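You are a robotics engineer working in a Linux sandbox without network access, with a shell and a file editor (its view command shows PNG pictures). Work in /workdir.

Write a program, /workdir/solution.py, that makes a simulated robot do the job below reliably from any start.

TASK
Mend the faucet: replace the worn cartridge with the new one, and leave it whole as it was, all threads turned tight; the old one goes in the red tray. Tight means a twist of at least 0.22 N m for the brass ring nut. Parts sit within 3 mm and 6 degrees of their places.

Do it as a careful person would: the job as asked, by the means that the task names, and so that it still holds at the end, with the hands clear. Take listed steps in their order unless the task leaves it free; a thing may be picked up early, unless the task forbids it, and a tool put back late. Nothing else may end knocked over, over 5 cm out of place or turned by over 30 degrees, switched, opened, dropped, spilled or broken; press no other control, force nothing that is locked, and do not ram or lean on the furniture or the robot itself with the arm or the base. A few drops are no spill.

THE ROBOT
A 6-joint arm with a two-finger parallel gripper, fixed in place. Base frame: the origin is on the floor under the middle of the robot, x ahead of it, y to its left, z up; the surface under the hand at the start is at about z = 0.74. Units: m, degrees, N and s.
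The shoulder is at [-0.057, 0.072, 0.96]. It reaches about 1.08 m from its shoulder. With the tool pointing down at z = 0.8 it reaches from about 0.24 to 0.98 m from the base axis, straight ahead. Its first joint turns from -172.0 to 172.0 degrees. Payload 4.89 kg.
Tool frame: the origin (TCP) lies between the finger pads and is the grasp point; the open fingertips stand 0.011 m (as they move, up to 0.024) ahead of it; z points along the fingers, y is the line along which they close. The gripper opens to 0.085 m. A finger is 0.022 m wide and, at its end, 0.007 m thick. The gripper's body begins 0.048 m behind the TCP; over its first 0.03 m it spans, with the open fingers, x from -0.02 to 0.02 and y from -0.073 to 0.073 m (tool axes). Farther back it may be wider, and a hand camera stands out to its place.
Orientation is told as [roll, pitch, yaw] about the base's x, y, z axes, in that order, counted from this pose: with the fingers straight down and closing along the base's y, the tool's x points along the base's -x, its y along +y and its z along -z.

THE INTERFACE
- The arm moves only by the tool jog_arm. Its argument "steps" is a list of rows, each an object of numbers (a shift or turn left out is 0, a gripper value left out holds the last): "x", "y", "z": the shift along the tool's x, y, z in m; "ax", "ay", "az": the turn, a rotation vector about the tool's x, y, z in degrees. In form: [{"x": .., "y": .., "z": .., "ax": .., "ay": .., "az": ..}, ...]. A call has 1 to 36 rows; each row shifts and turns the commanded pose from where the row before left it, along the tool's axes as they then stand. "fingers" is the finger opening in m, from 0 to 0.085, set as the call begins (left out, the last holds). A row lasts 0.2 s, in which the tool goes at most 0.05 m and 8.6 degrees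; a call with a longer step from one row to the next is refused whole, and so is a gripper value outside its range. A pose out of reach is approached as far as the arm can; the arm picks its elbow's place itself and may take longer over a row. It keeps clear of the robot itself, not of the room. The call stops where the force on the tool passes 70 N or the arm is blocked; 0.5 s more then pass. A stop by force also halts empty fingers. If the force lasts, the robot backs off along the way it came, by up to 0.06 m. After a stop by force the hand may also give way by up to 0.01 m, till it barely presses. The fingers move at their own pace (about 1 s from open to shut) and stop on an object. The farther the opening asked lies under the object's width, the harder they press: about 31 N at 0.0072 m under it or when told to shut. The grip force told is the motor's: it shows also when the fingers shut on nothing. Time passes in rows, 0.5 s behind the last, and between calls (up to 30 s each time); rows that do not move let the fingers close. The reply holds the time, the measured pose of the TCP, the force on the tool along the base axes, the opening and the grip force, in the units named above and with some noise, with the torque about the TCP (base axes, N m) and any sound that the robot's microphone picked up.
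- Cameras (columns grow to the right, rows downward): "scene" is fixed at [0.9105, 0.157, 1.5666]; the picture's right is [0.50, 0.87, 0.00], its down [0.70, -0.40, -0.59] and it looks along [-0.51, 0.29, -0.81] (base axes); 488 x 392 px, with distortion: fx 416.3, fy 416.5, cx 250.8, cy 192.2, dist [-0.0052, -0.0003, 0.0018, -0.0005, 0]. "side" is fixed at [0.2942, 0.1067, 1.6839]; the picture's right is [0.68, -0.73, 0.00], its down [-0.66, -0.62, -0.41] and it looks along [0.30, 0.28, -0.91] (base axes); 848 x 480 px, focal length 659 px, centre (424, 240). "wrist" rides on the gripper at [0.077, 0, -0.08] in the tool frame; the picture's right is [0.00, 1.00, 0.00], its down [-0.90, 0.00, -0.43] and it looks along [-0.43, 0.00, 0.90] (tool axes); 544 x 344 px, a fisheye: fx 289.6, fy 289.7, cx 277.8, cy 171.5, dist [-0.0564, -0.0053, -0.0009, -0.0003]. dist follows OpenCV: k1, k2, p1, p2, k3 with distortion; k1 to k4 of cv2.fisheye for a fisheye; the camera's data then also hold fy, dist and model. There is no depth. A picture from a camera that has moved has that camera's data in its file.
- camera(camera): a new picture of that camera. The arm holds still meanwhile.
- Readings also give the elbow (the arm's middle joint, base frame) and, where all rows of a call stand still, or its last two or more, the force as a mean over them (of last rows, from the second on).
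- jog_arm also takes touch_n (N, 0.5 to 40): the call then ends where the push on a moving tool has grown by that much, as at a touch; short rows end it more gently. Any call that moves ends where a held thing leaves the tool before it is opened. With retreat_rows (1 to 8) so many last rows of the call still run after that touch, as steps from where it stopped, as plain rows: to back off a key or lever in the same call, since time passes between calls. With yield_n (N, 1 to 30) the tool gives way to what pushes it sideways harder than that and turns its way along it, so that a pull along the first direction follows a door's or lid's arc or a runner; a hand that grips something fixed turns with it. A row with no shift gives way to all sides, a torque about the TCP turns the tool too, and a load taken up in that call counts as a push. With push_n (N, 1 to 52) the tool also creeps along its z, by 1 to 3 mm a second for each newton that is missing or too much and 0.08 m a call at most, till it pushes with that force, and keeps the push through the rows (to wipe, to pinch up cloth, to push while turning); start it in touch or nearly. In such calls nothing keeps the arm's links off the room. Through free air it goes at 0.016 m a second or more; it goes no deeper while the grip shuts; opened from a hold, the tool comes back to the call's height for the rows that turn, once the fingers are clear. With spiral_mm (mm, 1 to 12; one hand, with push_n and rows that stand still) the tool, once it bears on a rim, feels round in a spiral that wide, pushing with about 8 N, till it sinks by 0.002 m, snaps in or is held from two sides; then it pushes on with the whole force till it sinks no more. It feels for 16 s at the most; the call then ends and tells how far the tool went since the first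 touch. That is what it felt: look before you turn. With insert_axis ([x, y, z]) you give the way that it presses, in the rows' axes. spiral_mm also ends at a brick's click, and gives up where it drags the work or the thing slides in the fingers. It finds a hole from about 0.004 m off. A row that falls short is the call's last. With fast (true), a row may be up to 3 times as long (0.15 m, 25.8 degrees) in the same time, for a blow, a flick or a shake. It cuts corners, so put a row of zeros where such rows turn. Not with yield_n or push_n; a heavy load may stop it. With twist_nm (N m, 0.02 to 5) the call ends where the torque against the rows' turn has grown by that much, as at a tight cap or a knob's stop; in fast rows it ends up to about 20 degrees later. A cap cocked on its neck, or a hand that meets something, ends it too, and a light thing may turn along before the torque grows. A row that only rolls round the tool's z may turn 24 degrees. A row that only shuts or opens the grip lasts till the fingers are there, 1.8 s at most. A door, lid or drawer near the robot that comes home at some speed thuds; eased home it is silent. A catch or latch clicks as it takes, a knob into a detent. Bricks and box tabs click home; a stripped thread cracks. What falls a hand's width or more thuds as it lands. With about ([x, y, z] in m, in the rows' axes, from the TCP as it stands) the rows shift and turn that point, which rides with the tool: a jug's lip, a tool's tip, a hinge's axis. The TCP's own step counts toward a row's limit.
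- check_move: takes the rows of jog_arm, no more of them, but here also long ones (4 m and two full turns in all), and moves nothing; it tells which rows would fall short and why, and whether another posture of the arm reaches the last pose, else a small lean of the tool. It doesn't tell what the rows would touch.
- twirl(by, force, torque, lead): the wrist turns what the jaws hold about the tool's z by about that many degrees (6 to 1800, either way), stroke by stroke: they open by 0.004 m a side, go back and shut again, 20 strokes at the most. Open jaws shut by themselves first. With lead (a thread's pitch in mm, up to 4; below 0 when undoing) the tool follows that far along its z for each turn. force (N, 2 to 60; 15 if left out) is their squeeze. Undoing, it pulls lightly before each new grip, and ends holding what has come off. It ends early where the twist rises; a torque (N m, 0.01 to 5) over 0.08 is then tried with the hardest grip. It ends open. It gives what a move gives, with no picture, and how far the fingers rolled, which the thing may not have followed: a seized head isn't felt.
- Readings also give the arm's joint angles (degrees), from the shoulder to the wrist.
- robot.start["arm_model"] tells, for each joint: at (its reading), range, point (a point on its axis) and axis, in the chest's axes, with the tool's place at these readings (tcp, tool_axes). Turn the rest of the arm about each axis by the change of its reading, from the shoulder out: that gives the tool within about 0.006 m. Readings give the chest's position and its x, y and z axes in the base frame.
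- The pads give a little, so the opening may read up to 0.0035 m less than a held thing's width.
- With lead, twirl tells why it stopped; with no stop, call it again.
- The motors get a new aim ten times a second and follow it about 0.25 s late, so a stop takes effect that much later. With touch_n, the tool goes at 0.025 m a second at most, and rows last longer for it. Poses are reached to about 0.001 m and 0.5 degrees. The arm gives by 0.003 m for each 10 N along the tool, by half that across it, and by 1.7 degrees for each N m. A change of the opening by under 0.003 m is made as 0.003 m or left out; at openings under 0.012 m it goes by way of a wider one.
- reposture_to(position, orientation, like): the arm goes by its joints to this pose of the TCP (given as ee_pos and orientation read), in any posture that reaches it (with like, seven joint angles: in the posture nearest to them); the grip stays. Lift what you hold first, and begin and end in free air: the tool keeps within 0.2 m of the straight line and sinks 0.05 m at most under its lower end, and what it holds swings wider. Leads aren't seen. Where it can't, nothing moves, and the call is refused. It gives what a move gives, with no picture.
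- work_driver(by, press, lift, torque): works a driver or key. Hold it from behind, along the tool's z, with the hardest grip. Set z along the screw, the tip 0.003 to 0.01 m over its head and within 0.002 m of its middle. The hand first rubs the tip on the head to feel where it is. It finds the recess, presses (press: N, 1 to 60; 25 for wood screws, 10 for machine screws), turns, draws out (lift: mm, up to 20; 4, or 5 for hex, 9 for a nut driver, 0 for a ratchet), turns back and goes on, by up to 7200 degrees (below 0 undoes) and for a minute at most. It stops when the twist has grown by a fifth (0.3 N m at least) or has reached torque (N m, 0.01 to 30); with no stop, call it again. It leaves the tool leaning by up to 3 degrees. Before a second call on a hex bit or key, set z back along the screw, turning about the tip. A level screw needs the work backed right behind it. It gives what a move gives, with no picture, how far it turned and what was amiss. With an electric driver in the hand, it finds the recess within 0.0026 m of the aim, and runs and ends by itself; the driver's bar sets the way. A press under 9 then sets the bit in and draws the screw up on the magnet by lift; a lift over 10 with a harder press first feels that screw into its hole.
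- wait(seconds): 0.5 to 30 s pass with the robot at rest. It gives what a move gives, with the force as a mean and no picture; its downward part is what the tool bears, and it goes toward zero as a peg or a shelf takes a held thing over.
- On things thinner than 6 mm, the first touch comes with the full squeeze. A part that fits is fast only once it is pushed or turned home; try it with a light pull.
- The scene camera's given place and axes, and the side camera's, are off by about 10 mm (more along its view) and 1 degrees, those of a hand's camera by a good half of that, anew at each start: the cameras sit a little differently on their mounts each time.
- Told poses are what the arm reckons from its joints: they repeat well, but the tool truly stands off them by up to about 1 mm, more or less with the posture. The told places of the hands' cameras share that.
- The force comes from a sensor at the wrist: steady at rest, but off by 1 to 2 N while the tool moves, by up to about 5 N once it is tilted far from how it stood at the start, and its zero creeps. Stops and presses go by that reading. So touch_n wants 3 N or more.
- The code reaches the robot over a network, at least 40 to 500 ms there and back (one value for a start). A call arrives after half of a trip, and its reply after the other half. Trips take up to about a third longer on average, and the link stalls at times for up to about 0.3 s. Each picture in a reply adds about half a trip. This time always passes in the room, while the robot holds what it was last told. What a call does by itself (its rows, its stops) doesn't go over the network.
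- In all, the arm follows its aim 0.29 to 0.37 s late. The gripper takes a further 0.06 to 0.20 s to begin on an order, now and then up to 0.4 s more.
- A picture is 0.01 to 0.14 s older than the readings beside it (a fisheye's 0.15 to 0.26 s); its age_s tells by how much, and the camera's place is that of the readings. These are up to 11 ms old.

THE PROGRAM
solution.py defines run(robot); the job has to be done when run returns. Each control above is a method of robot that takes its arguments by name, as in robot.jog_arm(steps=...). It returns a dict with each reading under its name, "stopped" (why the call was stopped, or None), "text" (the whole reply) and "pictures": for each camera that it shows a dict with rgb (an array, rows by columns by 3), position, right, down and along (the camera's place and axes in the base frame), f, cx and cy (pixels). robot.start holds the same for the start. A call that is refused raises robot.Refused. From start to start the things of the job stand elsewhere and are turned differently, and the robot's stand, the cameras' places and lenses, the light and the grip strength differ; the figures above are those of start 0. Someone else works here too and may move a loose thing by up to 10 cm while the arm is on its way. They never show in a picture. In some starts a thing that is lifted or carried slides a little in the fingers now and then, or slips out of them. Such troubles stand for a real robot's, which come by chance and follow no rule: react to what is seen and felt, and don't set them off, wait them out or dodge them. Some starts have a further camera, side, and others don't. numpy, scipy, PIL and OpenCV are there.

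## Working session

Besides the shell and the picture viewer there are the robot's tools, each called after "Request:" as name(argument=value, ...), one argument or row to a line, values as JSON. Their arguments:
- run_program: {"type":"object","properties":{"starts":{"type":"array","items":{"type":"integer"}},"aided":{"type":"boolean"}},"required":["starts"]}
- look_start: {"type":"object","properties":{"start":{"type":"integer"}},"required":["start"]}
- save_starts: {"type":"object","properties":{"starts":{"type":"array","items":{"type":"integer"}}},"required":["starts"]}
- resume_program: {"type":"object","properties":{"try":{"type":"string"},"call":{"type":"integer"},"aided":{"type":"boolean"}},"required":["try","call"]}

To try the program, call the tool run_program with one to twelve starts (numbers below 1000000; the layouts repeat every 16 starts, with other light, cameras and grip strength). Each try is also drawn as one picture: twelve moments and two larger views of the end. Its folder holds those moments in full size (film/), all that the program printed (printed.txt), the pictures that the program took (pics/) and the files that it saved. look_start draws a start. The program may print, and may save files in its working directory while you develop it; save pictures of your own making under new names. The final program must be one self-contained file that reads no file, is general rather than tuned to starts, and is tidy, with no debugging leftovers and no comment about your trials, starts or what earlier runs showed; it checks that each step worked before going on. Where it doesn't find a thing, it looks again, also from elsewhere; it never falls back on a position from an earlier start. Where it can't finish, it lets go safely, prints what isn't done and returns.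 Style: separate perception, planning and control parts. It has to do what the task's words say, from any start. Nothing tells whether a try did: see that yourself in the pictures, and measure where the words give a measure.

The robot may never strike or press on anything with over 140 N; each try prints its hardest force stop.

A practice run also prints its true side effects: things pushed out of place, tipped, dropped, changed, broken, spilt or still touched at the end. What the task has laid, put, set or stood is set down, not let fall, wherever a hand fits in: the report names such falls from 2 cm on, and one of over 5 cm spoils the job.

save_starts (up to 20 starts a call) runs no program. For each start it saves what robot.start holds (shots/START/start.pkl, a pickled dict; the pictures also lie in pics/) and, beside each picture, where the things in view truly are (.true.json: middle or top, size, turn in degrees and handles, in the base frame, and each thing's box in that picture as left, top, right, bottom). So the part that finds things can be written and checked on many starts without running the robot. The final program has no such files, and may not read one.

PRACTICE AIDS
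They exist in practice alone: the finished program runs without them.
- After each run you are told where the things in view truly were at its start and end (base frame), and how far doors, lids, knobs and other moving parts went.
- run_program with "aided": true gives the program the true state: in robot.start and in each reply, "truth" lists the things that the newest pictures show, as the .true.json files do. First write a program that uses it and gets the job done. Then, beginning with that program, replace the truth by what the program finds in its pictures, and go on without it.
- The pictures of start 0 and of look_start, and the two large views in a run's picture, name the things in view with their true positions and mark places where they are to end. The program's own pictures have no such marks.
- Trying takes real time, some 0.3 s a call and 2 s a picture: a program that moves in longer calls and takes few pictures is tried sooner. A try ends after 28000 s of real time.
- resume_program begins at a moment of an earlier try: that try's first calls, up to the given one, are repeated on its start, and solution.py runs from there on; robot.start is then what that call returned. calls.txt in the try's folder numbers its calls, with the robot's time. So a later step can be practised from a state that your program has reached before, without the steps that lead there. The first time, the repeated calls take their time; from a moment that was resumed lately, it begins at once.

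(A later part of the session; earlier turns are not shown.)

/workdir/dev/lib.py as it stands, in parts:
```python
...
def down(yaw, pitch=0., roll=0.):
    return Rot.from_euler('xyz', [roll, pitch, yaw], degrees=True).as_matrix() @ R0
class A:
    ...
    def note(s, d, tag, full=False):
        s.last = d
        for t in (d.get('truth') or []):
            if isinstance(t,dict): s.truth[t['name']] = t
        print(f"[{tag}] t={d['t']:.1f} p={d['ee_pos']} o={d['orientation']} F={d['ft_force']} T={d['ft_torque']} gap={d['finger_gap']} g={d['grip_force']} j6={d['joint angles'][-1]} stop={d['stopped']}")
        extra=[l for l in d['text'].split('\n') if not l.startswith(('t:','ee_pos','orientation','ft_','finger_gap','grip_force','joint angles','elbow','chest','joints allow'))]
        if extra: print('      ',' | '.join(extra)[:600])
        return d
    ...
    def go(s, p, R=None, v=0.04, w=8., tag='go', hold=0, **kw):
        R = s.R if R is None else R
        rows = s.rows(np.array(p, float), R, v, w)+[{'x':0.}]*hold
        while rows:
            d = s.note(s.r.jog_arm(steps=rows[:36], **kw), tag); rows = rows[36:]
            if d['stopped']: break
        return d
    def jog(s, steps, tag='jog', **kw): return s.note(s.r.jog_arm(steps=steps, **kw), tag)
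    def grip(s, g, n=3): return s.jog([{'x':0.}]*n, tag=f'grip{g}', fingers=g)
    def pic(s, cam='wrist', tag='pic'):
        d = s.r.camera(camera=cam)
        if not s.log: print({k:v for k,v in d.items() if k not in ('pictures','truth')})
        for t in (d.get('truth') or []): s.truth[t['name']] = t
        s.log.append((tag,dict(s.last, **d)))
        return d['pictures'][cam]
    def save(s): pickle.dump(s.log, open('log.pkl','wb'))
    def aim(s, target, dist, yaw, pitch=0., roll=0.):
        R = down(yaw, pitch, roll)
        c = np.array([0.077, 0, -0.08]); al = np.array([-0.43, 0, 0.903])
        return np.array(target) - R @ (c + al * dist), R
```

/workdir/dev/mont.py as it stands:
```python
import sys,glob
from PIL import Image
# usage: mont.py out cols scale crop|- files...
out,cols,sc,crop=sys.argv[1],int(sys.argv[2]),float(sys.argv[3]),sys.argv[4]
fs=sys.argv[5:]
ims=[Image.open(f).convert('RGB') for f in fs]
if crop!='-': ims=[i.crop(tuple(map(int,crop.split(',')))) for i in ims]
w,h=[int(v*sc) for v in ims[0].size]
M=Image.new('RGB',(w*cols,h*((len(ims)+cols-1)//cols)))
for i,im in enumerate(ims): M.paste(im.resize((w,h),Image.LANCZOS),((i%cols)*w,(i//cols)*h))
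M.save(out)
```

Request:
run_program(
  starts=[0],
  aided=true,
)

```text
start 0: the program ran to its end; ended at 64 s after 34 calls; force stops 0; side effects: mixer dome is still touched; picture: runs/004_start0/film.png
truly, at the start (base frame, m): new cartridge middle [0.36, 0.393, 0.779], turned 92.0 degrees; chrome dome cover middle [0.487, 0.48, 0.841], turned 0.0 degrees; chrome lever middle [0.517, 0.48, 0.879], turned 0.0 degrees; red tray top [0.681, 0.383, 0.744], turned 8.0 degrees; green tube plug middle [0.142, 0.497, 0.748], turned 0.0 degrees; green tube middle [0.102, 0.385, 0.744]; green tube plug middle [0.062, 0.497, 0.748], turned 0.0 degrees; red tube plug middle [0.009, 0.497, 0.748], turned 0.0 degrees; red tube middle [-0.031, 0.385, 0.744]; red tube plug middle [-0.071, 0.497, 0.748], turned 0.0 degrees
truly, at the end (base frame, m): new cartridge middle [0.36, 0.393, 0.779], turned 92.0 degrees; chrome dome cover middle [0.487, 0.48, 0.845], turned 0.0 degrees; brass ring nut middle [0.487, 0.48, 0.836], turned 0.0 degrees; chrome lever middle [0.529, 0.369, 0.758], turned -5.0 degrees; worn cartridge middle [0.487, 0.479, 0.838], turned 0.0 degrees; red tray top [0.681, 0.383, 0.744], turned 8.0 degrees; faucet leaflet middle [0.505, 0.692, 0.873], turned 8.0 degrees; red tray middle [0.681, 0.383, 0.754], turned 8.0 degrees; green tube middle [0.102, 0.385, 0.744]
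0.04 g=30.8 j6=26.7 stop=None
[go] t=32.8 p=[0.4996, 0.3704, 0.7631] o=[0.0, 0.0, 0.0] F=[-0.4, -0.1, 0.5] T=[0.04, 0.05, 0.03] gap=0.04 g=31.1 j6=26.7 stop=stopped in row 11: the force on the tool changed by as much as was asked; the commanded pose now lies on the row's line, as far along as the tool got
       stopped in row 11: the force on the tool changed by as much as was asked; the commanded pose now lies on the row's line, as far along as the tool got
[grip0.06] t=35.2 p=[0.4996, 0.3704, 0.7631] o=[0.0, 0.0, 0.0] F=[0.2, -0.4, 0.4] T=[0.07, 0.03, 0.03] gap=0.0599 g=0.0 j6=26.7 stop=None
       mean force: [0.09, -0.29, 0.36]
[go] t=36.8 p=[0.4994, 0.3694, 0.8506] o=[0.0, -0.1, 0.0] F=[0.6, 0.2, -0.9] T=[-0.02, 0.1, 0.01] gap=0.0599 g=0.0 j6=26.6 stop=None
[go] t=38.8 p=[0.4997, 0.3698, 0.9496] o=[0.0, 0.0, 0.0] F=[-0.3, 0.3, -1.3] T=[-0.04, -0.03, 0.0] gap=0.0599 g=0.2 j6=26.6 stop=None
[go] t=41.2 p=[0.4875, 0.48, 0.9298] o=[0.0, 0.0, 0.0] F=[0.3, 0.4, 0.4] T=[-0.06, 0.03, 0.03] gap=0.0848 g=0.0 j6=36.3 stop=None
[go] t=46.0 p=[0.4873, 0.4802, 0.9505] o=[0.0, -0.1, 89.9] F=[-0.4, 0.3, -0.6] T=[-0.04, -0.07, -0.01] gap=0.0848 g=0.1 j6=-53.7 stop=None
[go] t=47.9 p=[0.4872, 0.4359, 0.9086] o=[0.1, -39.9, 90.3] F=[-2.2, 0.7, 1.6] T=[-0.22, -0.25, -0.17] gap=0.0848 g=0.0 j6=-67.4 stop=None
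[go] t=50.3 p=[0.4872, 0.4798, 0.9501] o=[-0.3, -0.1, 89.9] F=[0.3, 0.0, -0.5] T=[-0.01, 0.04, 0.01] gap=0.0848 g=0.0 j6=-53.6 stop=None
[go] t=54.3 p=[0.4874, 0.48, 0.8532] o=[-0.3, 0.3, 0.1] F=[0.3, -0.5, 0.0] T=[0.07, 0.02, 0.02] gap=0.0848 g=0.2 j6=36.2 stop=None
       mean force: [0.43, -0.44, -0.03]
[grip0.0] t=56.9 p=[0.4873, 0.48, 0.8534] o=[-0.3, 0.3, 0.2] F=[0.3, -0.5, 0.1] T=[0.06, 0.03, 0.02] gap=0.0529 g=30.7 j6=36.2 stop=None
       mean force: [0.41, -0.48, 0.2]
[pull] t=58.7 p=[0.4873, 0.48, 0.8534] o=[-0.3, 0.3, 0.2] F=[0.4, -0.5, 0.5] T=[0.06, 0.05, 0.02] gap=0.0529 g=30.0 j6=36.2 stop=None
       mean force: [0.49, -0.39, 0.25]
[pull] t=60.5 p=[0.4873, 0.4799, 0.8548] o=[-0.3, 0.3, 0.2] F=[0.6, -0.5, -0.4] T=[0.06, 0.09, 0.03] gap=0.0529 g=30.6 j6=36.2 stop=None
       mean force: [0.53, -0.22, -0.28]
[pull] t=62.2 p=[0.4874, 0.4802, 0.8558] o=[-0.3, 0.3, 0.2] F=[0.8, -0.5, -0.7] T=[0.06, 0.12, 0.01] gap=0.0529 g=30.1 j6=36.2 stop=None
       mean force: [0.69, -0.22, -0.66]
[pull] t=64.0 p=[0.4873, 0.48, 0.8567] o=[-0.3, 0.3, 0.2] F=[0.2, -0.3, -1.0] T=[0.03, 0.03, 0.01] gap=0.0529 g=30.3 j6=36.2 stop=None
       mean force: [0.08, -0.2, -0.97]
```

```bash
cd /workdir; head -32 runs/004_start0/printed.txt | cut -c1-170; python3 dev/mont.py tmp/m.png 3 1.6 90,40,470,344 $(ls runs/004_start0/pics/*wrist.png | tail -n 5); python3 - <<'EOF'
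import pickle
L=pickle.load(open('/workdir/runs/004_start0/log.pkl','rb'))
for tag,d in L[-3:]:
    for t in d['truth']:
        if 'tube' not in t['name']: print(t)
    print()
EOF
```

```text
[start] t=0.0 p=[0.1691, 0.432, 1.0571] o=[0.0, 0.0, 0.0] F=[0.0, 0.0, 0.0] T=[0.0, 0.0, 0.0] gap=0.0851 g=0.1 j6=58.4 stop=None
[go] t=2.7 p=[0.4874, 0.4793, 0.9599] o=[0.0, 0.1, 0.0] F=[0.2, -0.4, -0.6] T=[0.06, 0.02, 0.01] gap=0.0851 g=0.2 j6=36.3 stop=None
[go] t=5.0 p=[0.4868, 0.4804, 0.8822] o=[0.0, 0.0, 0.0] F=[0.4, 0.5, -0.2] T=[-0.07, 0.06, 0.01] gap=0.0605 g=0.1 j6=36.4 stop=None
       mean force: [0.5, 0.66, -0.24]
[grip0.0] t=7.2 p=[0.4868, 0.4801, 0.8824] o=[-0.1, 0.0, -0.1] F=[0.3, 0.2, 0.4] T=[-0.06, 0.03, 0.01] gap=0.04 g=31.0 j6=36.4 stop=None
       mean force: [0.27, 0.17, 0.04]
[grip0.0] t=9.0 p=[0.4868, 0.4801, 0.8824] o=[-0.1, 0.0, -0.1] F=[0.3, 0.2, 0.3] T=[-0.04, 0.03, 0.01] gap=0.04 g=30.5 j6=36.4 stop=None
       mean force: [0.27, 0.25, 0.13]
[pull] t=10.7 p=[0.4868, 0.4801, 0.8824] o=[-0.1, 0.0, -0.1] F=[-0.9, -2.4, -4.4] T=[-0.01, -0.02, 0.02] gap=0.04 g=30.2 j6=36.4 stop=None
       mean force: [-0.52, -1.6, -4.0]
[pull] t=12.5 p=[0.4871, 0.4807, 0.8863] o=[0.0, 0.0, -0.1] F=[-0.3, -1.1, -1.6] T=[0.04, -0.03, 0.02] gap=0.04 g=30.5 j6=36.4 stop=None
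       mean force: [-0.04, -0.7, -3.48] | heard: pop
[pull] t=14.2 p=[0.4871, 0.4807, 0.8877] o=[0.0, 0.0, -0.1] F=[-0.3, 0.1, -2.3] T=[-0.03, -0.04, 0.01] gap=0.04 g=30.8 j6=36.4 stop=None
       mean force: [-0.24, -0.15, -2.16]
[pull] t=16.0 p=[0.4873, 0.4808, 0.8895] o=[0.0, 0.0, -0.1] F=[-0.2, -0.1, -1.9] T=[-0.01, -0.01, 0.0] gap=0.04 g=30.6 j6=36.4 stop=None
       mean force: [-0.18, -0.18, -2.11]
[pull] t=17.8 p=[0.487, 0.4807, 0.8917] o=[0.0, 0.0, -0.1] F=[0.0, -0.6, -2.1] T=[0.05, 0.02, 0.0] gap=0.04 g=30.6 j6=36.4 stop=None
       mean force: [0.07, -0.62, -1.98]
[pull] t=19.6 p=[0.487, 0.4806, 0.8932] o=[0.0, 0.0, -0.1] F=[0.0, 0.4, -1.9] T=[-0.08, 0.01, 0.0] gap=0.04 g=31.2 j6=36.4 stop=None
       mean force: [0.07, 0.43, -1.64]
[pull] t=21.3 p=[0.4871, 0.4807, 0.8956] o=[0.0, 0.0, -0.1] F=[0.1, 0.0, -1.5] T=[-0.01, 0.03, -0.01] gap=0.04 g=30.6 j6=36.4 stop=None
       mean force: [-0.04, -0.09, -1.52]
[pull] t=23.1 p=[0.487, 0.4806, 0.8977] o=[0.0, 0.0, -0.1] F=[-0.6, 0.4, -1.0] T=[-0.06, -0.07, 0.01] gap=0.04 g=30.8 j6=36.4 stop=None
       mean force: [-0.53, 0.43, -1.26]
[go] t=25.9 p=[0.4864, 0.4802, 0.95] o=[0.0, 0.0, -0.1] F=[-0.4, 0.5, -1.4] T=[-0.08, -0.03, 0.0] gap=0.04 g=30.6 j6=36.4 stop=None
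       mean force: [-0.33, 0.42, -1.23]
{'stopped': None, 'text': 'taken', 'taken': ''}
[go] t=27.9 p=[0.4999, 0.3691, 0.9503] o=[0.0, 0.0, -0.1] F=[-0.4, -0.5, -1.2] T=[0.07, -0.04, 0.01] gap=0.04 g=31.0 j6=26.6 stop=None
[go] t=29.8 p=[0.5008, 0.3707, 0.7796] o=[0.0, 0.0, 0.0] F=[-0.5, 0.1, -1.1] T=[-0.02, -0.06, 0.02] gap=0.04 g=30.8 j6=26.7 stop=None
[go] t=32.8 p=[0.4996, 0.3704, 0.7631] o=[0.0, 0.0, 0.0] F=[-0.4, -0.1, 0.5] T=[0.04, 0.05, 0.03] gap=0.04 g=31.1 j6=26.7 stop=stopped in row 11: the force on the tool ch
       stopped in row 11: the force on the tool changed by as much as was asked; the commanded pose now lies on the row's line, as far along as the tool got
[grip0.06] t=35.2 p=[0.4996, 0.3704, 0.7631] o=[0.0, 0.0, 0.0] F=[0.2, -0.4, 0.4] T=[0.07, 0.03, 0.03] gap=0.0599 g=0.0 j6=26.7 stop=None
{'name': 'new cartridge', 'centre': [0.36, 0.393, 0.779], 'size': [0.035, 0.037, 0.078], 'yaw': 92.0, 'tilt': 0, 'foot_top_z': [0.74, 0.818]}
{'name': 'chrome dome cover', 'centre': [0.487, 0.48, 0.841], 'size': [0.053, 0.053, 0.031], 'yaw': 0.0, 'tilt': 0, 'foot_top_z': [0.826, 0.857]}
{'name': 'brass ring nut', 'centre': [0.487, 0.48, 0.836], 'size': [0.046, 0.046, 0.016], 'yaw': 0.0, 'tilt': 0, 'foot_top_z': [0.828, 0.844]}
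{'name': 'chrome lever', 'centre': [0.529, 0.369, 0.758], 'size': [0.1, 0.04, 0.036], 'yaw': -5.0, 'tilt': 0, 'foot_top_z': [0.74, 0.776]}
{'name': 'worn cartridge', 'centre': [0.487, 0.479, 0.838], 'size': [0.035, 0.037, 0.078], 'yaw': 0.0, 'tilt': 0, 'foot_top_z': [0.799, 0.877]}
{'name': 'red tray', 'top': [0.681, 0.383, 0.744], 'size': [0.104, 0.094], 'yaw': 8.0}
{'name': 'red tray', 'centre': [0.681, 0.383, 0.754], 'size': [0.11, 0.1, 0.028], 'yaw': 8.0, 'tilt': 0, 'foot_top_z': [0.74, 0.768]}
{'name': 'faucet leaflet', 'centre': [0.505, 0.692, 0.873], 'size': [0.42, 0.193, 0.265], 'yaw': 8.0, 'tilt': 0, 'foot_top_z': [0.74, 1.005]}

{'name': 'new cartridge', 'centre': [0.36, 0.393, 0.779], 'size': [0.035, 0.037, 0.078], 'yaw': 92.0, 'tilt': 0, 'foot_top_z': [0.74, 0.818]}
{'name': 'chrome dome cover', 'centre': [0.487, 0.48, 0.841], 'size': [0.053, 0.053, 0.031], 'yaw': 0.0, 'tilt': 0, 'foot_top_z': [0.826, 0.857]}
{'name': 'brass ring nut', 'centre': [0.487, 0.48, 0.836], 'size': [0.046, 0.046, 0.016], 'yaw': 0.0, 'tilt': 0, 'foot_top_z': [0.828, 0.844]}
{'name': 'chrome lever', 'centre': [0.529, 0.369, 0.758], 'size': [0.1, 0.04, 0.036], 'yaw': -5.0, 'tilt': 0, 'foot_top_z': [0.74, 0.776]}
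{'name': 'worn cartridge', 'centre': [0.487, 0.479, 0.838], 'size': [0.035, 0.037, 0.078], 'yaw': 0.0, 'tilt': 0, 'foot_top_z': [0.799, 0.877]}
{'name': 'red tray', 'top': [0.681, 0.383, 0.744], 'size': [0.104, 0.094], 'yaw': 8.0}
{'name': 'faucet leaflet', 'centre': [0.505, 0.692, 0.873], 'size': [0.42, 0.193, 0.265], 'yaw': 8.0, 'tilt': 0, 'foot_top_z': [0.74, 1.005]}
{'name': 'red tray', 'centre': [0.681, 0.383, 0.754], 'size': [0.11, 0.1, 0.028], 'yaw': 8.0, 'tilt': 0, 'foot_top_z': [0.74, 0.768]}

{'name': 'new cartridge', 'centre': [0.36, 0.393, 0.779], 'size': [0.035, 0.037, 0.078], 'yaw': 92.0, 'tilt': 0, 'foot_top_z': [0.74, 0.818]}
{'name': 'chrome dome cover', 'centre': [0.487, 0.48, 0.841], 'size': [0.053, 0.053, 0.031], 'yaw': 0.0, 'tilt': 0, 'foot_top_z': [0.826, 0.857]}
{'name': 'chrome lever', 'centre': [0.529, 0.369, 0.758], 'size': [0.1, 0.04, 0.036], 'yaw': -5.0, 'tilt': 0, 'foot_top_z': [0.74, 0.776]}
{'name': 'worn cartridge', 'centre': [0.487, 0.479, 0.838], 'size': [0.035, 0.037, 0.078], 'yaw': 0.0, 'tilt': 0, 'foot_top_z': [0.799, 0.877]}
{'name': 'red tray', 'top': [0.681, 0.383, 0.744], 'size': [0.104, 0.094], 'yaw': 8.0}
{'name': 'red tray', 'centre': [0.681, 0.383, 0.754], 'size': [0.11, 0.1, 0.028], 'yaw': 8.0, 'tilt': 0, 'foot_top_z': [0.74, 0.768]}
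{'name': 'faucet leaflet', 'centre': [0.505, 0.692, 0.873], 'size': [0.42, 0.193, 0.265], 'yaw': 8.0, 'tilt': 0, 'foot_top_z': [0.74, 1.005]}
```

View /workdir/tmp/m.png

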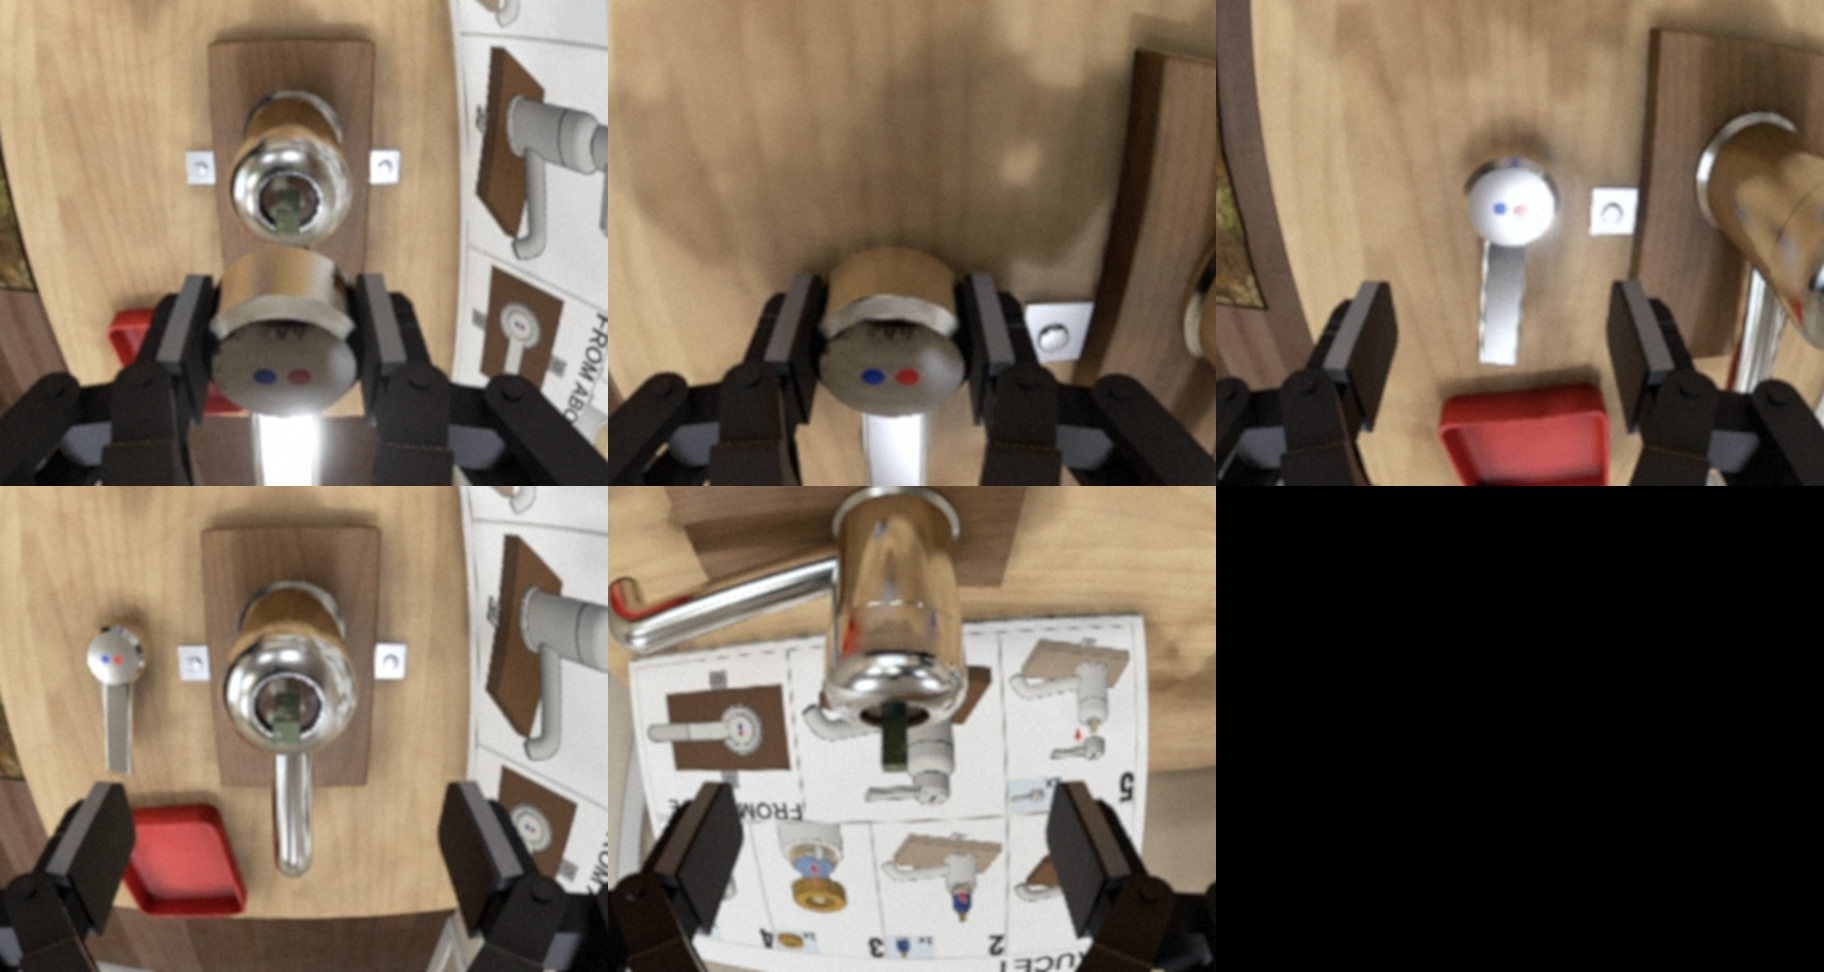

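```bash
cd /workdir; python3 - <<'EOF'
s=open('dev/lib.py').read()
s=s.replace('''        print(f"[{tag}] t={d['t']:.1f} p={d['ee_pos']} o={d['orientation']} F={d['ft_force']} T={d['ft_torque']} gap={d['finger_gap']} g={d['grip_force']} j6={d['joint angles'][-1]} stop={d['stopped']}")
''','''        if tag!='go' or d['stopped']: print(f"[{tag}] t={d['t']:.1f} p={d['ee_pos']} o={d['orientation']} F={d.get('mean force',d['ft_force'])} T={d['ft_torque']} gap={d['finger_gap']} g={d['grip_force']} j6={d['joint angles'][-1]}")
''').replace("'joints allow'","'joints allow','mean force'").replace("[:600]","[:420]")
s=s.replace("        if not s.log: print({k:v for k,v in d.items() if k not in ('pictures','truth')})\n","")
s+='''    def tell(s,*names):
        s.pic('wrist','tell')
        for n in names:
            for k,t in s.truth.items():
                if n in k: print('   TRUE',k,t.get('centre'),t.get('yaw'),t.get('tilt'),t.get('foot_top_z'))
Z = lambda z: np.array([0,0,z])
H = lambda n: [{'x':0.}]*n
'''
open('dev/lib.py','w').write(s)
EOF
cat > dev/e3.py <<'EOF'
def run(robot):
    a = A(robot)
    F = np.array([0.487,0.48,0.])
    a.go(F+Z(0.93), down(0), v=0.01, hold=3, tag='lift'); a.tell('dome','nut')
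    D = np.array([0.42,0.33,0.])
    a.go(D+Z(0.93), down(0))
    a.go(D+Z(0.78), down(0))
    a.go(D+Z(0.755), down(0), v=0.002, touch_n=4)
    a.grip(0.07)
    a.go(D+Z(0.93), down(0)); a.tell('dome')
    a.go(F+Z(0.90), down(0), fingers=0.085); a.pic()
    p,R=a.aim([0.487,0.48,0.84],0.16,90,-40); a.go(F+Z(0.95), down(90)); a.go(p,R); a.pic()
    a.go(F+Z(0.95), down(90))
    a.go(F+Z(0.8505), down(0), hold=3, fingers=0.06, tag='at')
    a.grip(0.0, 4)
    for i in range(8):
        a.jog([{'az':-5}]+H(3), tag='turn')
    a.tell('nut','worn')
    for i in range(8):
        a.jog([{'az':-20}]+H(3), tag='turn')
    a.tell('nut','worn')
    a.save()
EOF
cat dev/lib.py dev/e3.py > solution.py
```

```text
(no output)
```

Request:
resume_program(
  try="004_start0",
  call=34,
  aided=true,
)

```text
start 0: the program ran to its end; ended at 124 s after 34 calls; force stops 0; side effects: mixer nut is still touched; picture: runs/005_start0/film.png
truly, at the start (base frame, m): new cartridge middle [0.36, 0.393, 0.779], turned 92.0 degrees; chrome dome cover middle [0.487, 0.48, 0.841], turned 0.0 degrees; chrome lever middle [0.517, 0.48, 0.879], turned 0.0 degrees; red tray top [0.681, 0.383, 0.744], turned 8.0 degrees; green tube plug middle [0.142, 0.497, 0.748], turned 0.0 degrees; green tube middle [0.102, 0.385, 0.744]; green tube plug middle [0.062, 0.497, 0.748], turned 0.0 degrees; red tube plug middle [0.009, 0.497, 0.748], turned 0.0 degrees; red tube middle [-0.031, 0.385, 0.744]; red tube plug middle [-0.071, 0.497, 0.748], turned 0.0 degrees
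truly, at the end (base frame, m): new cartridge middle [0.36, 0.393, 0.779], turned 92.0 degrees; chrome dome cover middle [0.42, 0.33, 0.755], turned 0.0 degrees; brass ring nut middle [0.487, 0.48, 0.837], turned -160.0 degrees; chrome lever middle [0.529, 0.369, 0.758], turned -5.0 degrees; worn cartridge middle [0.487, 0.479, 0.838], turned 0.0 degrees; red tray top [0.681, 0.383, 0.744], turned 8.0 degrees; faucet leaflet middle [0.505, 0.692, 0.873], turned 8.0 degrees; red tray middle [0.681, 0.383, 0.754], turned 8.0 degrees; green tube middle [0.102, 0.385, 0.744]

[grip0.0] t=95.0 p=[0.4874, 0.4798, 0.8504] o=[-0.1, 0.0, -0.2] F=[0.89, 0.37, 0.55] T=[-0.3, 0.36, 0.02] gap=0.0459 g=30.8 j6=36.5
[turn] t=96.8 p=[0.4874, 0.4798, 0.8504] o=[-0.1, 0.0, 4.7] F=[0.09, 0.23, 0.4] T=[-0.16, 0.15, -0.05] gap=0.0459 g=30.8 j6=31.6
[turn] t=98.6 p=[0.4874, 0.4798, 0.8505] o=[-0.1, 0.0, 9.9] F=[0.57, 0.11, 0.76] T=[0.0, 0.02, -0.02] gap=0.0459 g=30.6 j6=26.4
[turn] t=100.3 p=[0.4874, 0.4798, 0.8505] o=[-0.1, 0.0, 14.7] F=[0.39, -0.4, 0.57] T=[-0.3, -0.06, 0.01] gap=0.0459 g=30.4 j6=21.6
[turn] t=102.1 p=[0.4874, 0.4798, 0.8505] o=[-0.1, 0.0, 19.9] F=[-0.17, 0.46, 0.95] T=[0.49, 0.17, 0.01] gap=0.0459 g=30.7 j6=16.4
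[turn] t=103.9 p=[0.4874, 0.4798, 0.8505] o=[-0.1, 0.0, 25.0] F=[0.33, 0.28, 0.34] T=[-0.13, -0.22, 0.05] gap=0.0459 g=30.8 j6=11.4
[turn] t=105.6 p=[0.4874, 0.4798, 0.8505] o=[-0.1, 0.0, 29.8] F=[0.86, 0.52, 0.06] T=[0.49, 0.45, -0.01] gap=0.0459 g=30.9 j6=6.6
[turn] t=107.4 p=[0.4874, 0.4798, 0.8504] o=[-0.1, 0.0, 34.8] F=[0.56, 0.29, 0.02] T=[-0.48, -0.1, 0.03] gap=0.0459 g=30.3 j6=1.5
[turn] t=109.2 p=[0.4874, 0.4798, 0.8504] o=[-0.1, 0.0, 39.9] F=[0.39, 0.5, 0.45] T=[0.39, 0.48, -0.01] gap=0.0459 g=30.1 j6=-3.6
   TRUE brass ring nut [0.487, 0.48, 0.836] 40.0 0 [0.828, 0.844]
   TRUE worn cartridge [0.487, 0.479, 0.838] 0.0 0 [0.799, 0.877]
[turn] t=111.4 p=[0.4874, 0.4798, 0.8505] o=[0.0, 0.0, 60.2] F=[-0.15, 0.23, 0.28] T=[-0.39, -0.51, 0.02] gap=0.0459 g=30.9 j6=-23.9
[turn] t=113.2 p=[0.4873, 0.4798, 0.8505] o=[0.0, 0.0, 79.8] F=[0.68, 0.71, 0.72] T=[-0.01, 0.12, 0.0] gap=0.0459 g=30.2 j6=-43.4
[turn] t=114.9 p=[0.4873, 0.4798, 0.8506] o=[0.0, 0.1, 99.8] F=[0.34, 0.59, 0.19] T=[0.02, -0.26, 0.01] gap=0.0459 g=30.3 j6=-63.5
[turn] t=116.7 p=[0.4873, 0.4798, 0.8506] o=[0.0, 0.1, 119.8] F=[0.39, 0.14, 0.97] T=[-0.39, 0.59, 0.02] gap=0.0459 g=30.7 j6=-83.4
[turn] t=118.4 p=[0.4873, 0.4798, 0.8507] o=[0.0, 0.1, 140.1] F=[0.29, 0.9, 0.4] T=[-0.04, 0.01, 0.04] gap=0.0459 g=30.9 j6=-103.7
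[turn] t=120.2 p=[0.4873, 0.4798, 0.8507] o=[0.1, 0.1, 159.9] F=[-0.09, 0.4, 0.73] T=[-0.43, 0.32, -0.03] gap=0.0459 g=30.5 j6=-123.5
[turn] t=122.0 p=[0.4873, 0.4798, 0.8508] o=[0.1, 0.0, 179.8] F=[0.52, -0.4, -0.14] T=[0.23, 0.01, -0.01] gap=0.0459 g=30.4 j6=-143.4
[turn] t=123.8 p=[0.4873, 0.4801, 0.8509] o=[0.1, 0.0, -159.9] F=[0.01, 0.35, 2.75] T=[-0.17, -0.14, 0.06] gap=0.0459 g=30.2 j6=-163.7
   TRUE brass ring nut [0.487, 0.48, 0.837] -160.0 0 [0.829, 0.845]
   TRUE worn cartridge [0.487, 0.479, 0.838] 0.0 0 [0.799, 0.877]
```

```bash
cd /workdir; head -12 runs/005_start0/printed.txt | cut -c1-170; python3 dev/mont.py tmp/m.png 3 1.6 90,40,470,344 $(ls runs/005_start0/pics/*wrist.png | tail -n 6)
```

```text
[start] t=64.0 p=[0.4874, 0.4799, 0.8567] o=[-0.3, 0.3, 0.2] F=[0.08, -0.2, -0.97] T=[0.03, 0.03, 0.01] gap=0.0529 g=30.4 j6=36.2
[lift] t=67.1 p=[0.4867, 0.4796, 0.9303] o=[0.2, -0.1, -0.3] F=[0.91, 0.6, -0.39] T=[-0.11, 0.17, 0.01] gap=0.0529 g=30.1 j6=36.6
   TRUE chrome dome cover [0.486, 0.48, 0.918] 0.0 1 [0.903, 0.934]
   TRUE brass ring nut [0.487, 0.48, 0.836] 0.0 0 [0.828, 0.844]
[go] t=73.9 p=[0.4206, 0.33, 0.7674] o=[-0.3, 0.0, -0.2] F=[0.1, 0.5, 0.0] T=[-0.11, 0.04, 0.02] gap=0.0529 g=30.4 j6=26.9
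       stopped in row 9: the force on the tool changed by as much as was asked; the commanded pose now lies on the row's line, as far along as the tool got
[grip0.07] t=75.9 p=[0.4206, 0.33, 0.7674] o=[-0.3, 0.0, -0.2] F=[0.3, 0.61, -0.08] T=[-0.09, 0.05, 0.01] gap=0.0703 g=0.1 j6=26.9
   TRUE chrome dome cover [0.42, 0.33, 0.755] 0.0 0 [0.74, 0.771]
[at] t=92.6 p=[0.4874, 0.4796, 0.8503] o=[-0.2, 0.0, -0.2] F=[0.79, 0.18, -0.07] T=[-0.05, 0.13, 0.02] gap=0.0605 g=0.0 j6=36.6
[grip0.0] t=95.0 p=[0.4874, 0.4798, 0.8504] o=[-0.1, 0.0, -0.2] F=[0.89, 0.37, 0.55] T=[-0.3, 0.36, 0.02] gap=0.0459 g=30.8 j6=36.5
[turn] t=96.8 p=[0.4874, 0.4798, 0.8504] o=[-0.1, 0.0, 4.7] F=[0.09, 0.23, 0.4] T=[-0.16, 0.15, -0.05] gap=0.0459 g=30.8 j6=31.6
[turn] t=98.6 p=[0.4874, 0.4798, 0.8505] o=[-0.1, 0.0, 9.9] F=[0.57, 0.11, 0.76] T=[0.0, 0.02, -0.02] gap=0.0459 g=30.6 j6=26.4
```

View /workdir/tmp/m.png

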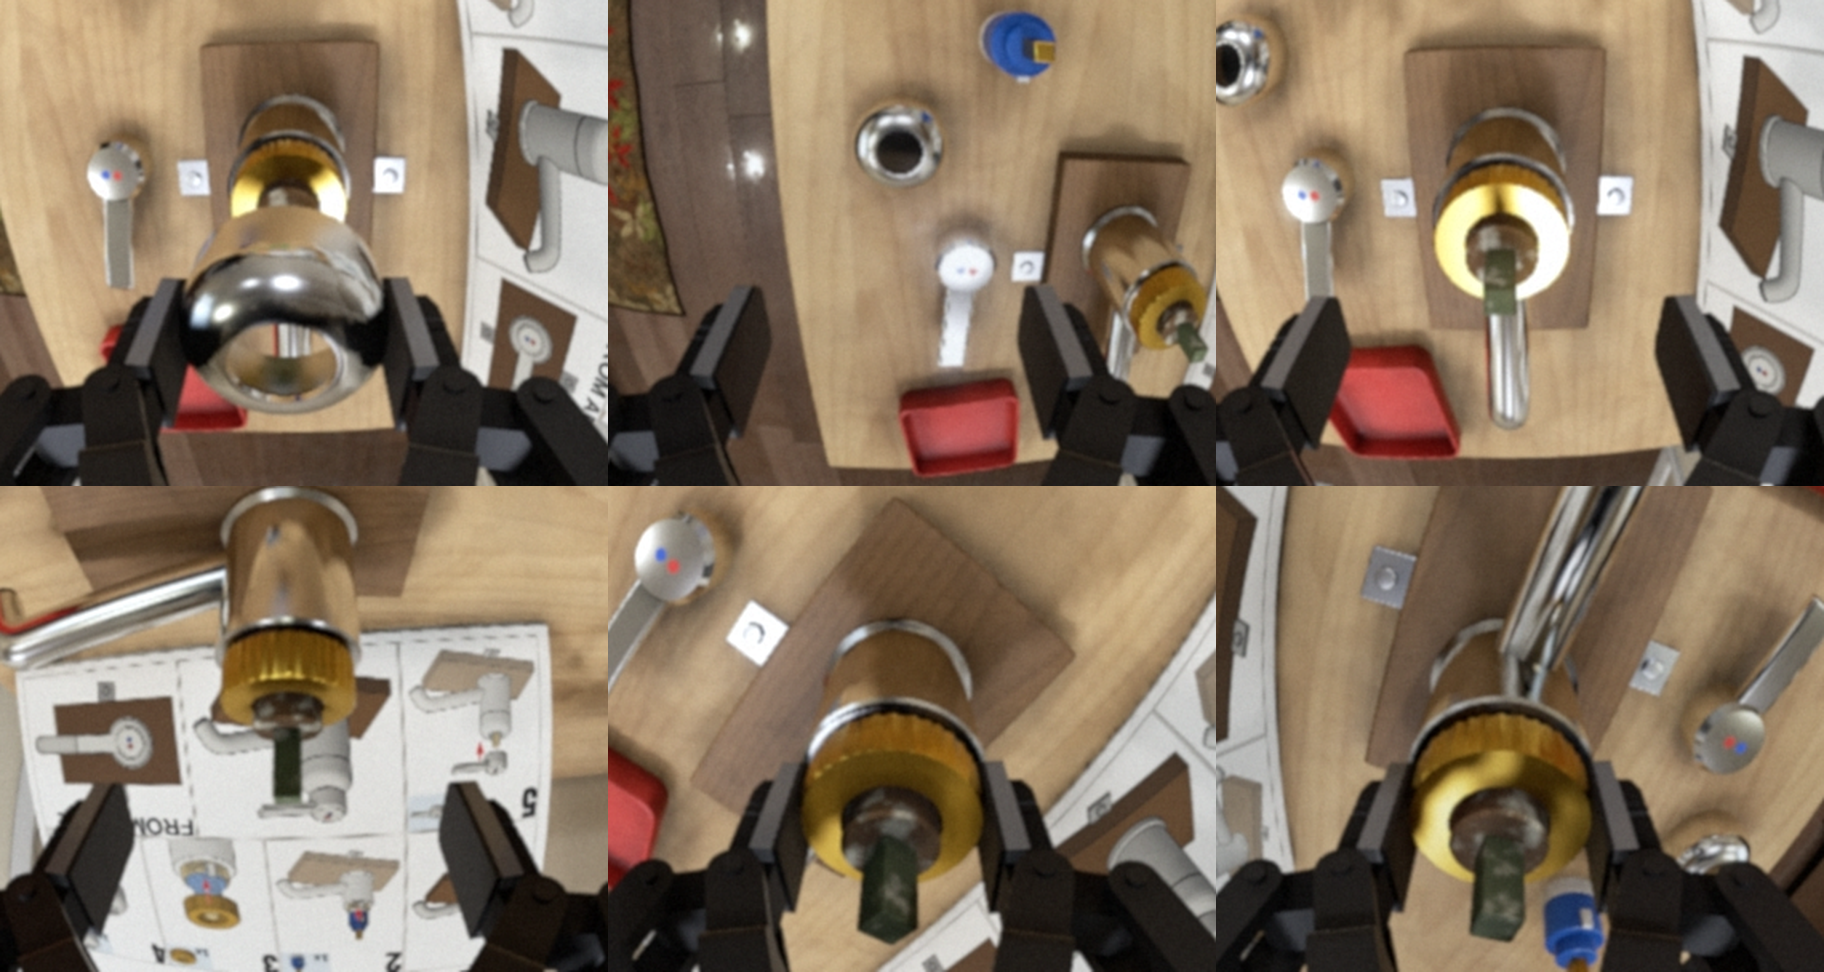

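```bash
cd /workdir; cat > dev/e4.py <<'EOF'
def run(robot):
    a = A(robot)
    F = np.array([0.487,0.48,0.])
    a.grip(0.06)
    a.go(F+Z(0.8515), down(110))
    a.go(F+Z(0.8515), down(0), hold=3, tag='at')
    for i in range(4):
        d=a.note(robot.twirl(by=-360, lead=-2, force=25),'twirl'); a.tell('nut')
        if 'off' in d['text']: break
    a.save()
EOF
cat dev/lib.py dev/e4.py > solution.py; tail -3 runs/005_start0/calls.txt
```

```text
66 122.0 s jog_arm
67 123.8 s jog_arm
68 124.1 s camera
```

Request:
resume_program(
  try="005_start0",
  call=68,
  aided=true,
)

```text
start 0: the program ran to its end; ended at 234 s after 9 calls; force stops 0; side effects: mixer nut is still touched; picture: runs/006_start0/film.png
truly, at the start (base frame, m): new cartridge middle [0.36, 0.393, 0.779], turned 92.0 degrees; chrome dome cover middle [0.487, 0.48, 0.841], turned 0.0 degrees; chrome lever middle [0.517, 0.48, 0.879], turned 0.0 degrees; red tray top [0.681, 0.383, 0.744], turned 8.0 degrees; green tube plug middle [0.142, 0.497, 0.748], turned 0.0 degrees; green tube middle [0.102, 0.385, 0.744]; green tube plug middle [0.062, 0.497, 0.748], turned 0.0 degrees; red tube plug middle [0.009, 0.497, 0.748], turned 0.0 degrees; red tube middle [-0.031, 0.385, 0.744]; red tube plug middle [-0.071, 0.497, 0.748], turned 0.0 degrees
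truly, at the end (base frame, m): new cartridge middle [0.36, 0.393, 0.779], turned 92.0 degrees; chrome dome cover middle [0.42, 0.33, 0.755], turned 0.0 degrees; brass ring nut middle [0.487, 0.48, 0.845], turned -159.0 degrees; chrome lever middle [0.529, 0.369, 0.758], turned -5.0 degrees; worn cartridge middle [0.487, 0.479, 0.838], turned 0.0 degrees; red tray top [0.681, 0.383, 0.744], turned 8.0 degrees; faucet leaflet middle [0.505, 0.692, 0.873], turned 8.0 degrees; red tray middle [0.681, 0.383, 0.754], turned 8.0 degrees; green tube plug middle [0.142, 0.497, 0.748], turned 0.0 degrees; green tube middle [0.102, 0.385, 0.744]; green tube plug middle [0.062, 0.497, 0.748], turned 0.0 degrees
[start] t=124.1 p=[0.4873, 0.4799, 0.8508] o=[0.2, 0.0, -159.9] F=[1.1, 2.2, 1.5] T=[-0.56, -0.15, 0.03] gap=0.0459 g=30.3 j6=-163.7
       taken
[grip0.06] t=126.2 p=[0.4872, 0.4797, 0.8504] o=[0.2, 0.0, -160.0] F=[0.4, 0.42, 0.41] T=[-0.06, 0.06, 0.01] gap=0.0605 g=0.0 j6=-163.7
[at] t=133.9 p=[0.4869, 0.4798, 0.8512] o=[0.0, -0.1, -0.2] F=[0.87, 0.07, -0.47] T=[0.01, 0.15, 0.0] gap=0.0605 g=0.0 j6=36.5
[twirl] t=160.4 p=[0.4877, 0.4799, 0.8528] o=[-0.1, 0.3, 179.6] F=[0.66, -0.17, -0.16] T=[0.0, 0.08, 0.01] gap=0.0703 g=0.0 j6=-143.3
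       fingers rolled: -360.0 | strokes: 3
   TRUE brass ring nut [0.487, 0.48, 0.838] -159.0 0 [0.83, 0.846]
[twirl] t=197.5 p=[0.4871, 0.4798, 0.8548] o=[-0.4, 0.1, 179.7] F=[-0.2, 0.13, -0.12] T=[-0.05, -0.05, -0.01] gap=0.0703 g=0.0 j6=-143.5
       fingers rolled: -360.0 | strokes: 3
   TRUE brass ring nut [0.487, 0.48, 0.84] -159.0 0 [0.832, 0.848]
[twirl] t=232.9 p=[0.4873, 0.4801, 0.8608] o=[-0.1, -0.2, 179.6] F=[-0.3, 0.4, -1.3] T=[-0.07, -0.07, 0.0] gap=0.0473 g=30.0 j6=-143.3
       fingers rolled: -360.0 | strokes: 3 | stopped: it has come off its thread and is still held
   TRUE brass ring nut [0.487, 0.48, 0.845] -159.0 1 [0.837, 0.853]
```

```bash
cd /workdir; cat > dev/e5.py <<'EOF'
def run(robot):
    a = A(robot)
    F = np.array([0.487,0.48,0.])
    a.go(F+Z(0.93), a.R, v=0.01, hold=3, tag='lift')
    a.go(F+Z(0.93), down(90)); a.go(F+Z(0.93), down(0))
    a.tell('nut')
    D = np.array([0.33,0.50,0.])
    a.go(D+Z(0.93), down(0))
    a.go(D+Z(0.775), down(0))
    a.go(D+Z(0.755), down(0), v=0.002, touch_n=4)
    a.grip(0.07)
    a.go(D+Z(0.93), down(0))
    a.go(F+Z(0.90), down(0), fingers=0.085); a.tell('nut')
    p,R=a.aim([0.487,0.48,0.84],0.15,90,-40); a.go(F+Z(0.95), down(90)); a.go(p,R); a.pic()
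    a.go(F+Z(0.95), down(90))
    a.go(F+Z(0.88), down(0), hold=3, fingers=0.04, tag='at')
    a.grip(0.0, 4)
    for i in range(4):
        a.jog([{'z':-0.002}]+H(3), tag='pull')
    a.go(F+Z(0.95), down(0), v=0.01, hold=3, tag='lift'); a.tell('worn')
    T=np.array([0.681,0.383,0])
    a.go(T+Z(0.95), down(0))
    a.go(T+Z(0.84), down(0))
    a.go(T+Z(0.80), down(0), v=0.002, touch_n=4)
    a.grip(0.05)
    a.go(T+Z(0.95), down(0))
    a.go(F+Z(0.86)+[0.06,0,0], down(0), fingers=0.085); a.tell('worn')
    a.go(F+Z(0.87), down(90)); a.pic()
    p,R=a.aim([0.487,0.48,0.83],0.15,90,-25); a.go(p,R); a.pic()
    a.go(F+Z(0.95), down(0))
    a.save()
EOF
cat dev/lib.py dev/e5.py > solution.py; tail -1 runs/006_start0/calls.txt
```

```text
77 233.3 s camera
```

Request:
resume_program(
  try="006_start0",
  call=77,
  aided=true,
)

```text
start 0: the program ran to its end; ended at 303 s after 35 calls; force stops 0; side effects: none; picture: runs/007_start0/film.png
truly, at the start (base frame, m): new cartridge middle [0.36, 0.393, 0.779], turned 92.0 degrees; chrome dome cover middle [0.487, 0.48, 0.841], turned 0.0 degrees; chrome lever middle [0.517, 0.48, 0.879], turned 0.0 degrees; red tray top [0.681, 0.383, 0.744], turned 8.0 degrees; green tube plug middle [0.142, 0.497, 0.748], turned 0.0 degrees; green tube middle [0.102, 0.385, 0.744]; green tube plug middle [0.062, 0.497, 0.748], turned 0.0 degrees; red tube plug middle [0.009, 0.497, 0.748], turned 0.0 degrees; red tube middle [-0.031, 0.385, 0.744]; red tube plug middle [-0.071, 0.497, 0.748], turned 0.0 degrees
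truly, at the end (base frame, m): new cartridge middle [0.36, 0.393, 0.779], turned 92.0 degrees; chrome dome cover middle [0.42, 0.33, 0.755], turned 0.0 degrees; brass ring nut middle [0.681, 0.383, 0.781], turned -156.0 degrees; chrome lever middle [0.529, 0.369, 0.758], turned -5.0 degrees; worn cartridge middle [0.681, 0.382, 0.783], turned 0.0 degrees; red tray top [0.681, 0.383, 0.744], turned 8.0 degrees; faucet leaflet middle [0.505, 0.692, 0.873], turned 8.0 degrees; red tray middle [0.681, 0.383, 0.754], turned 8.0 degrees; green tube plug middle [0.142, 0.497, 0.748], turned 0.0 degrees; green tube middle [0.102, 0.385, 0.744]
[start] t=233.3 p=[0.4872, 0.4799, 0.8608] o=[-0.1, -0.2, 179.6] F=[-0.2, 0.4, -1.4] T=[-0.07, -0.05, 0.01] gap=0.0473 g=30.1 j6=-143.3
       taken
[lift] t=235.0 p=[0.487, 0.4799, 0.9022] o=[-0.2, -0.1, 179.6] F=[0.3, -0.3, -0.6] T=[0.02, 0.04, -0.01] gap=0.0132 g=1.1 j6=-143.3
       stopped in row 5: the held thing left the tool; the commanded pose is now the measured one
   TRUE brass ring nut [0.487, 0.48, 0.84] -157.0 0 [0.832, 0.848]
[go] t=248.4 p=[0.3291, 0.5003, 0.7645] o=[0.0, 0.4, 0.1] F=[0.5, 0.1, 0.4] T=[-0.03, 0.05, 0.01] gap=0.0 g=24.3 j6=47.9
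       stopped in row 8: the force on the tool changed by as much as was asked; the commanded pose now lies on the row's line, as far along as the tool got
[grip0.07] t=251.0 p=[0.3292, 0.5003, 0.7647] o=[-0.1, 0.2, 0.1] F=[0.34, 0.15, -0.08] T=[-0.03, 0.05, 0.0] gap=0.0703 g=0.0 j6=48.0
   TRUE brass ring nut [0.487, 0.48, 0.84] -157.0 0 [0.832, 0.848]
[at] t=267.5 p=[0.4873, 0.4801, 0.8798] o=[0.0, 0.3, -0.1] F=[0.49, 0.49, 0.26] T=[-0.06, 0.07, 0.01] gap=0.0403 g=0.1 j6=36.3
[grip0.0] t=269.9 p=[0.4873, 0.4802, 0.8798] o=[0.0, 0.3, -0.1] F=[0.61, 0.5, 0.48] T=[-0.03, 0.07, 0.01] gap=0.0092 g=30.9 j6=36.3
[pull] t=271.6 p=[0.4871, 0.4801, 0.8815] o=[0.0, 0.3, -0.1] F=[0.61, 0.68, -0.54] T=[-0.09, 0.04, -0.02] gap=0.0092 g=30.7 j6=36.3
[pull] t=273.4 p=[0.4871, 0.4802, 0.8833] o=[0.0, 0.3, -0.1] F=[0.65, 0.66, -0.9] T=[-0.07, 0.08, -0.02] gap=0.0092 g=30.3 j6=36.3
[pull] t=275.2 p=[0.487, 0.4801, 0.8856] o=[0.0, 0.3, -0.1] F=[1.0, 0.67, -2.98] T=[-0.09, 0.09, -0.01] gap=0.0092 g=30.9 j6=36.3
[pull] t=276.9 p=[0.4871, 0.4801, 0.8876] o=[0.0, 0.3, -0.1] F=[0.8, 0.66, -2.38] T=[-0.08, 0.09, -0.01] gap=0.0092 g=30.8 j6=36.3
[lift] t=280.0 p=[0.4866, 0.4799, 0.9499] o=[0.0, 0.3, -0.1] F=[0.26, 0.32, -1.64] T=[-0.1, 0.01, -0.03] gap=0.0092 g=30.3 j6=36.3
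   TRUE worn cartridge [0.487, 0.479, 0.908] 0.0 0 [0.869, 0.947]
[go] t=287.1 p=[0.6806, 0.383, 0.8248] o=[0.0, 0.2, 0.3] F=[0.3, 0.6, -0.5] T=[-0.09, 0.03, 0.01] gap=0.0092 g=30.8 j6=20.7
       stopped in row 10: the force on the tool changed by as much as was asked; the commanded pose now lies on the row's line, as far along as the tool got
[grip0.05] t=289.5 p=[0.6807, 0.383, 0.8248] o=[0.0, 0.2, 0.3] F=[0.14, 0.5, -0.56] T=[-0.09, 0.03, 0.01] gap=0.0504 g=0.2 j6=20.7
   TRUE worn cartridge [0.681, 0.382, 0.783] 0.0 0 [0.744, 0.822]
```

```bash
cd /workdir; ls runs/007_start0/pics | tr '\n' ' '; python3 dev/mont.py tmp/m.png 3 1.6 90,40,470,344 $(ls runs/007_start0/pics/*wrist.png | tail -n 7 | sed 2d)
```

```text
106_wrist.json 106_wrist.png 110_wrist.json 110_wrist.png 118_wrist.json 118_wrist.png 122_wrist.json 122_wrist.png 132_wrist.json 132_wrist.png 140_wrist.json 140_wrist.png 142_wrist.json 142_wrist.png 144_wrist.json 144_wrist.png 
```

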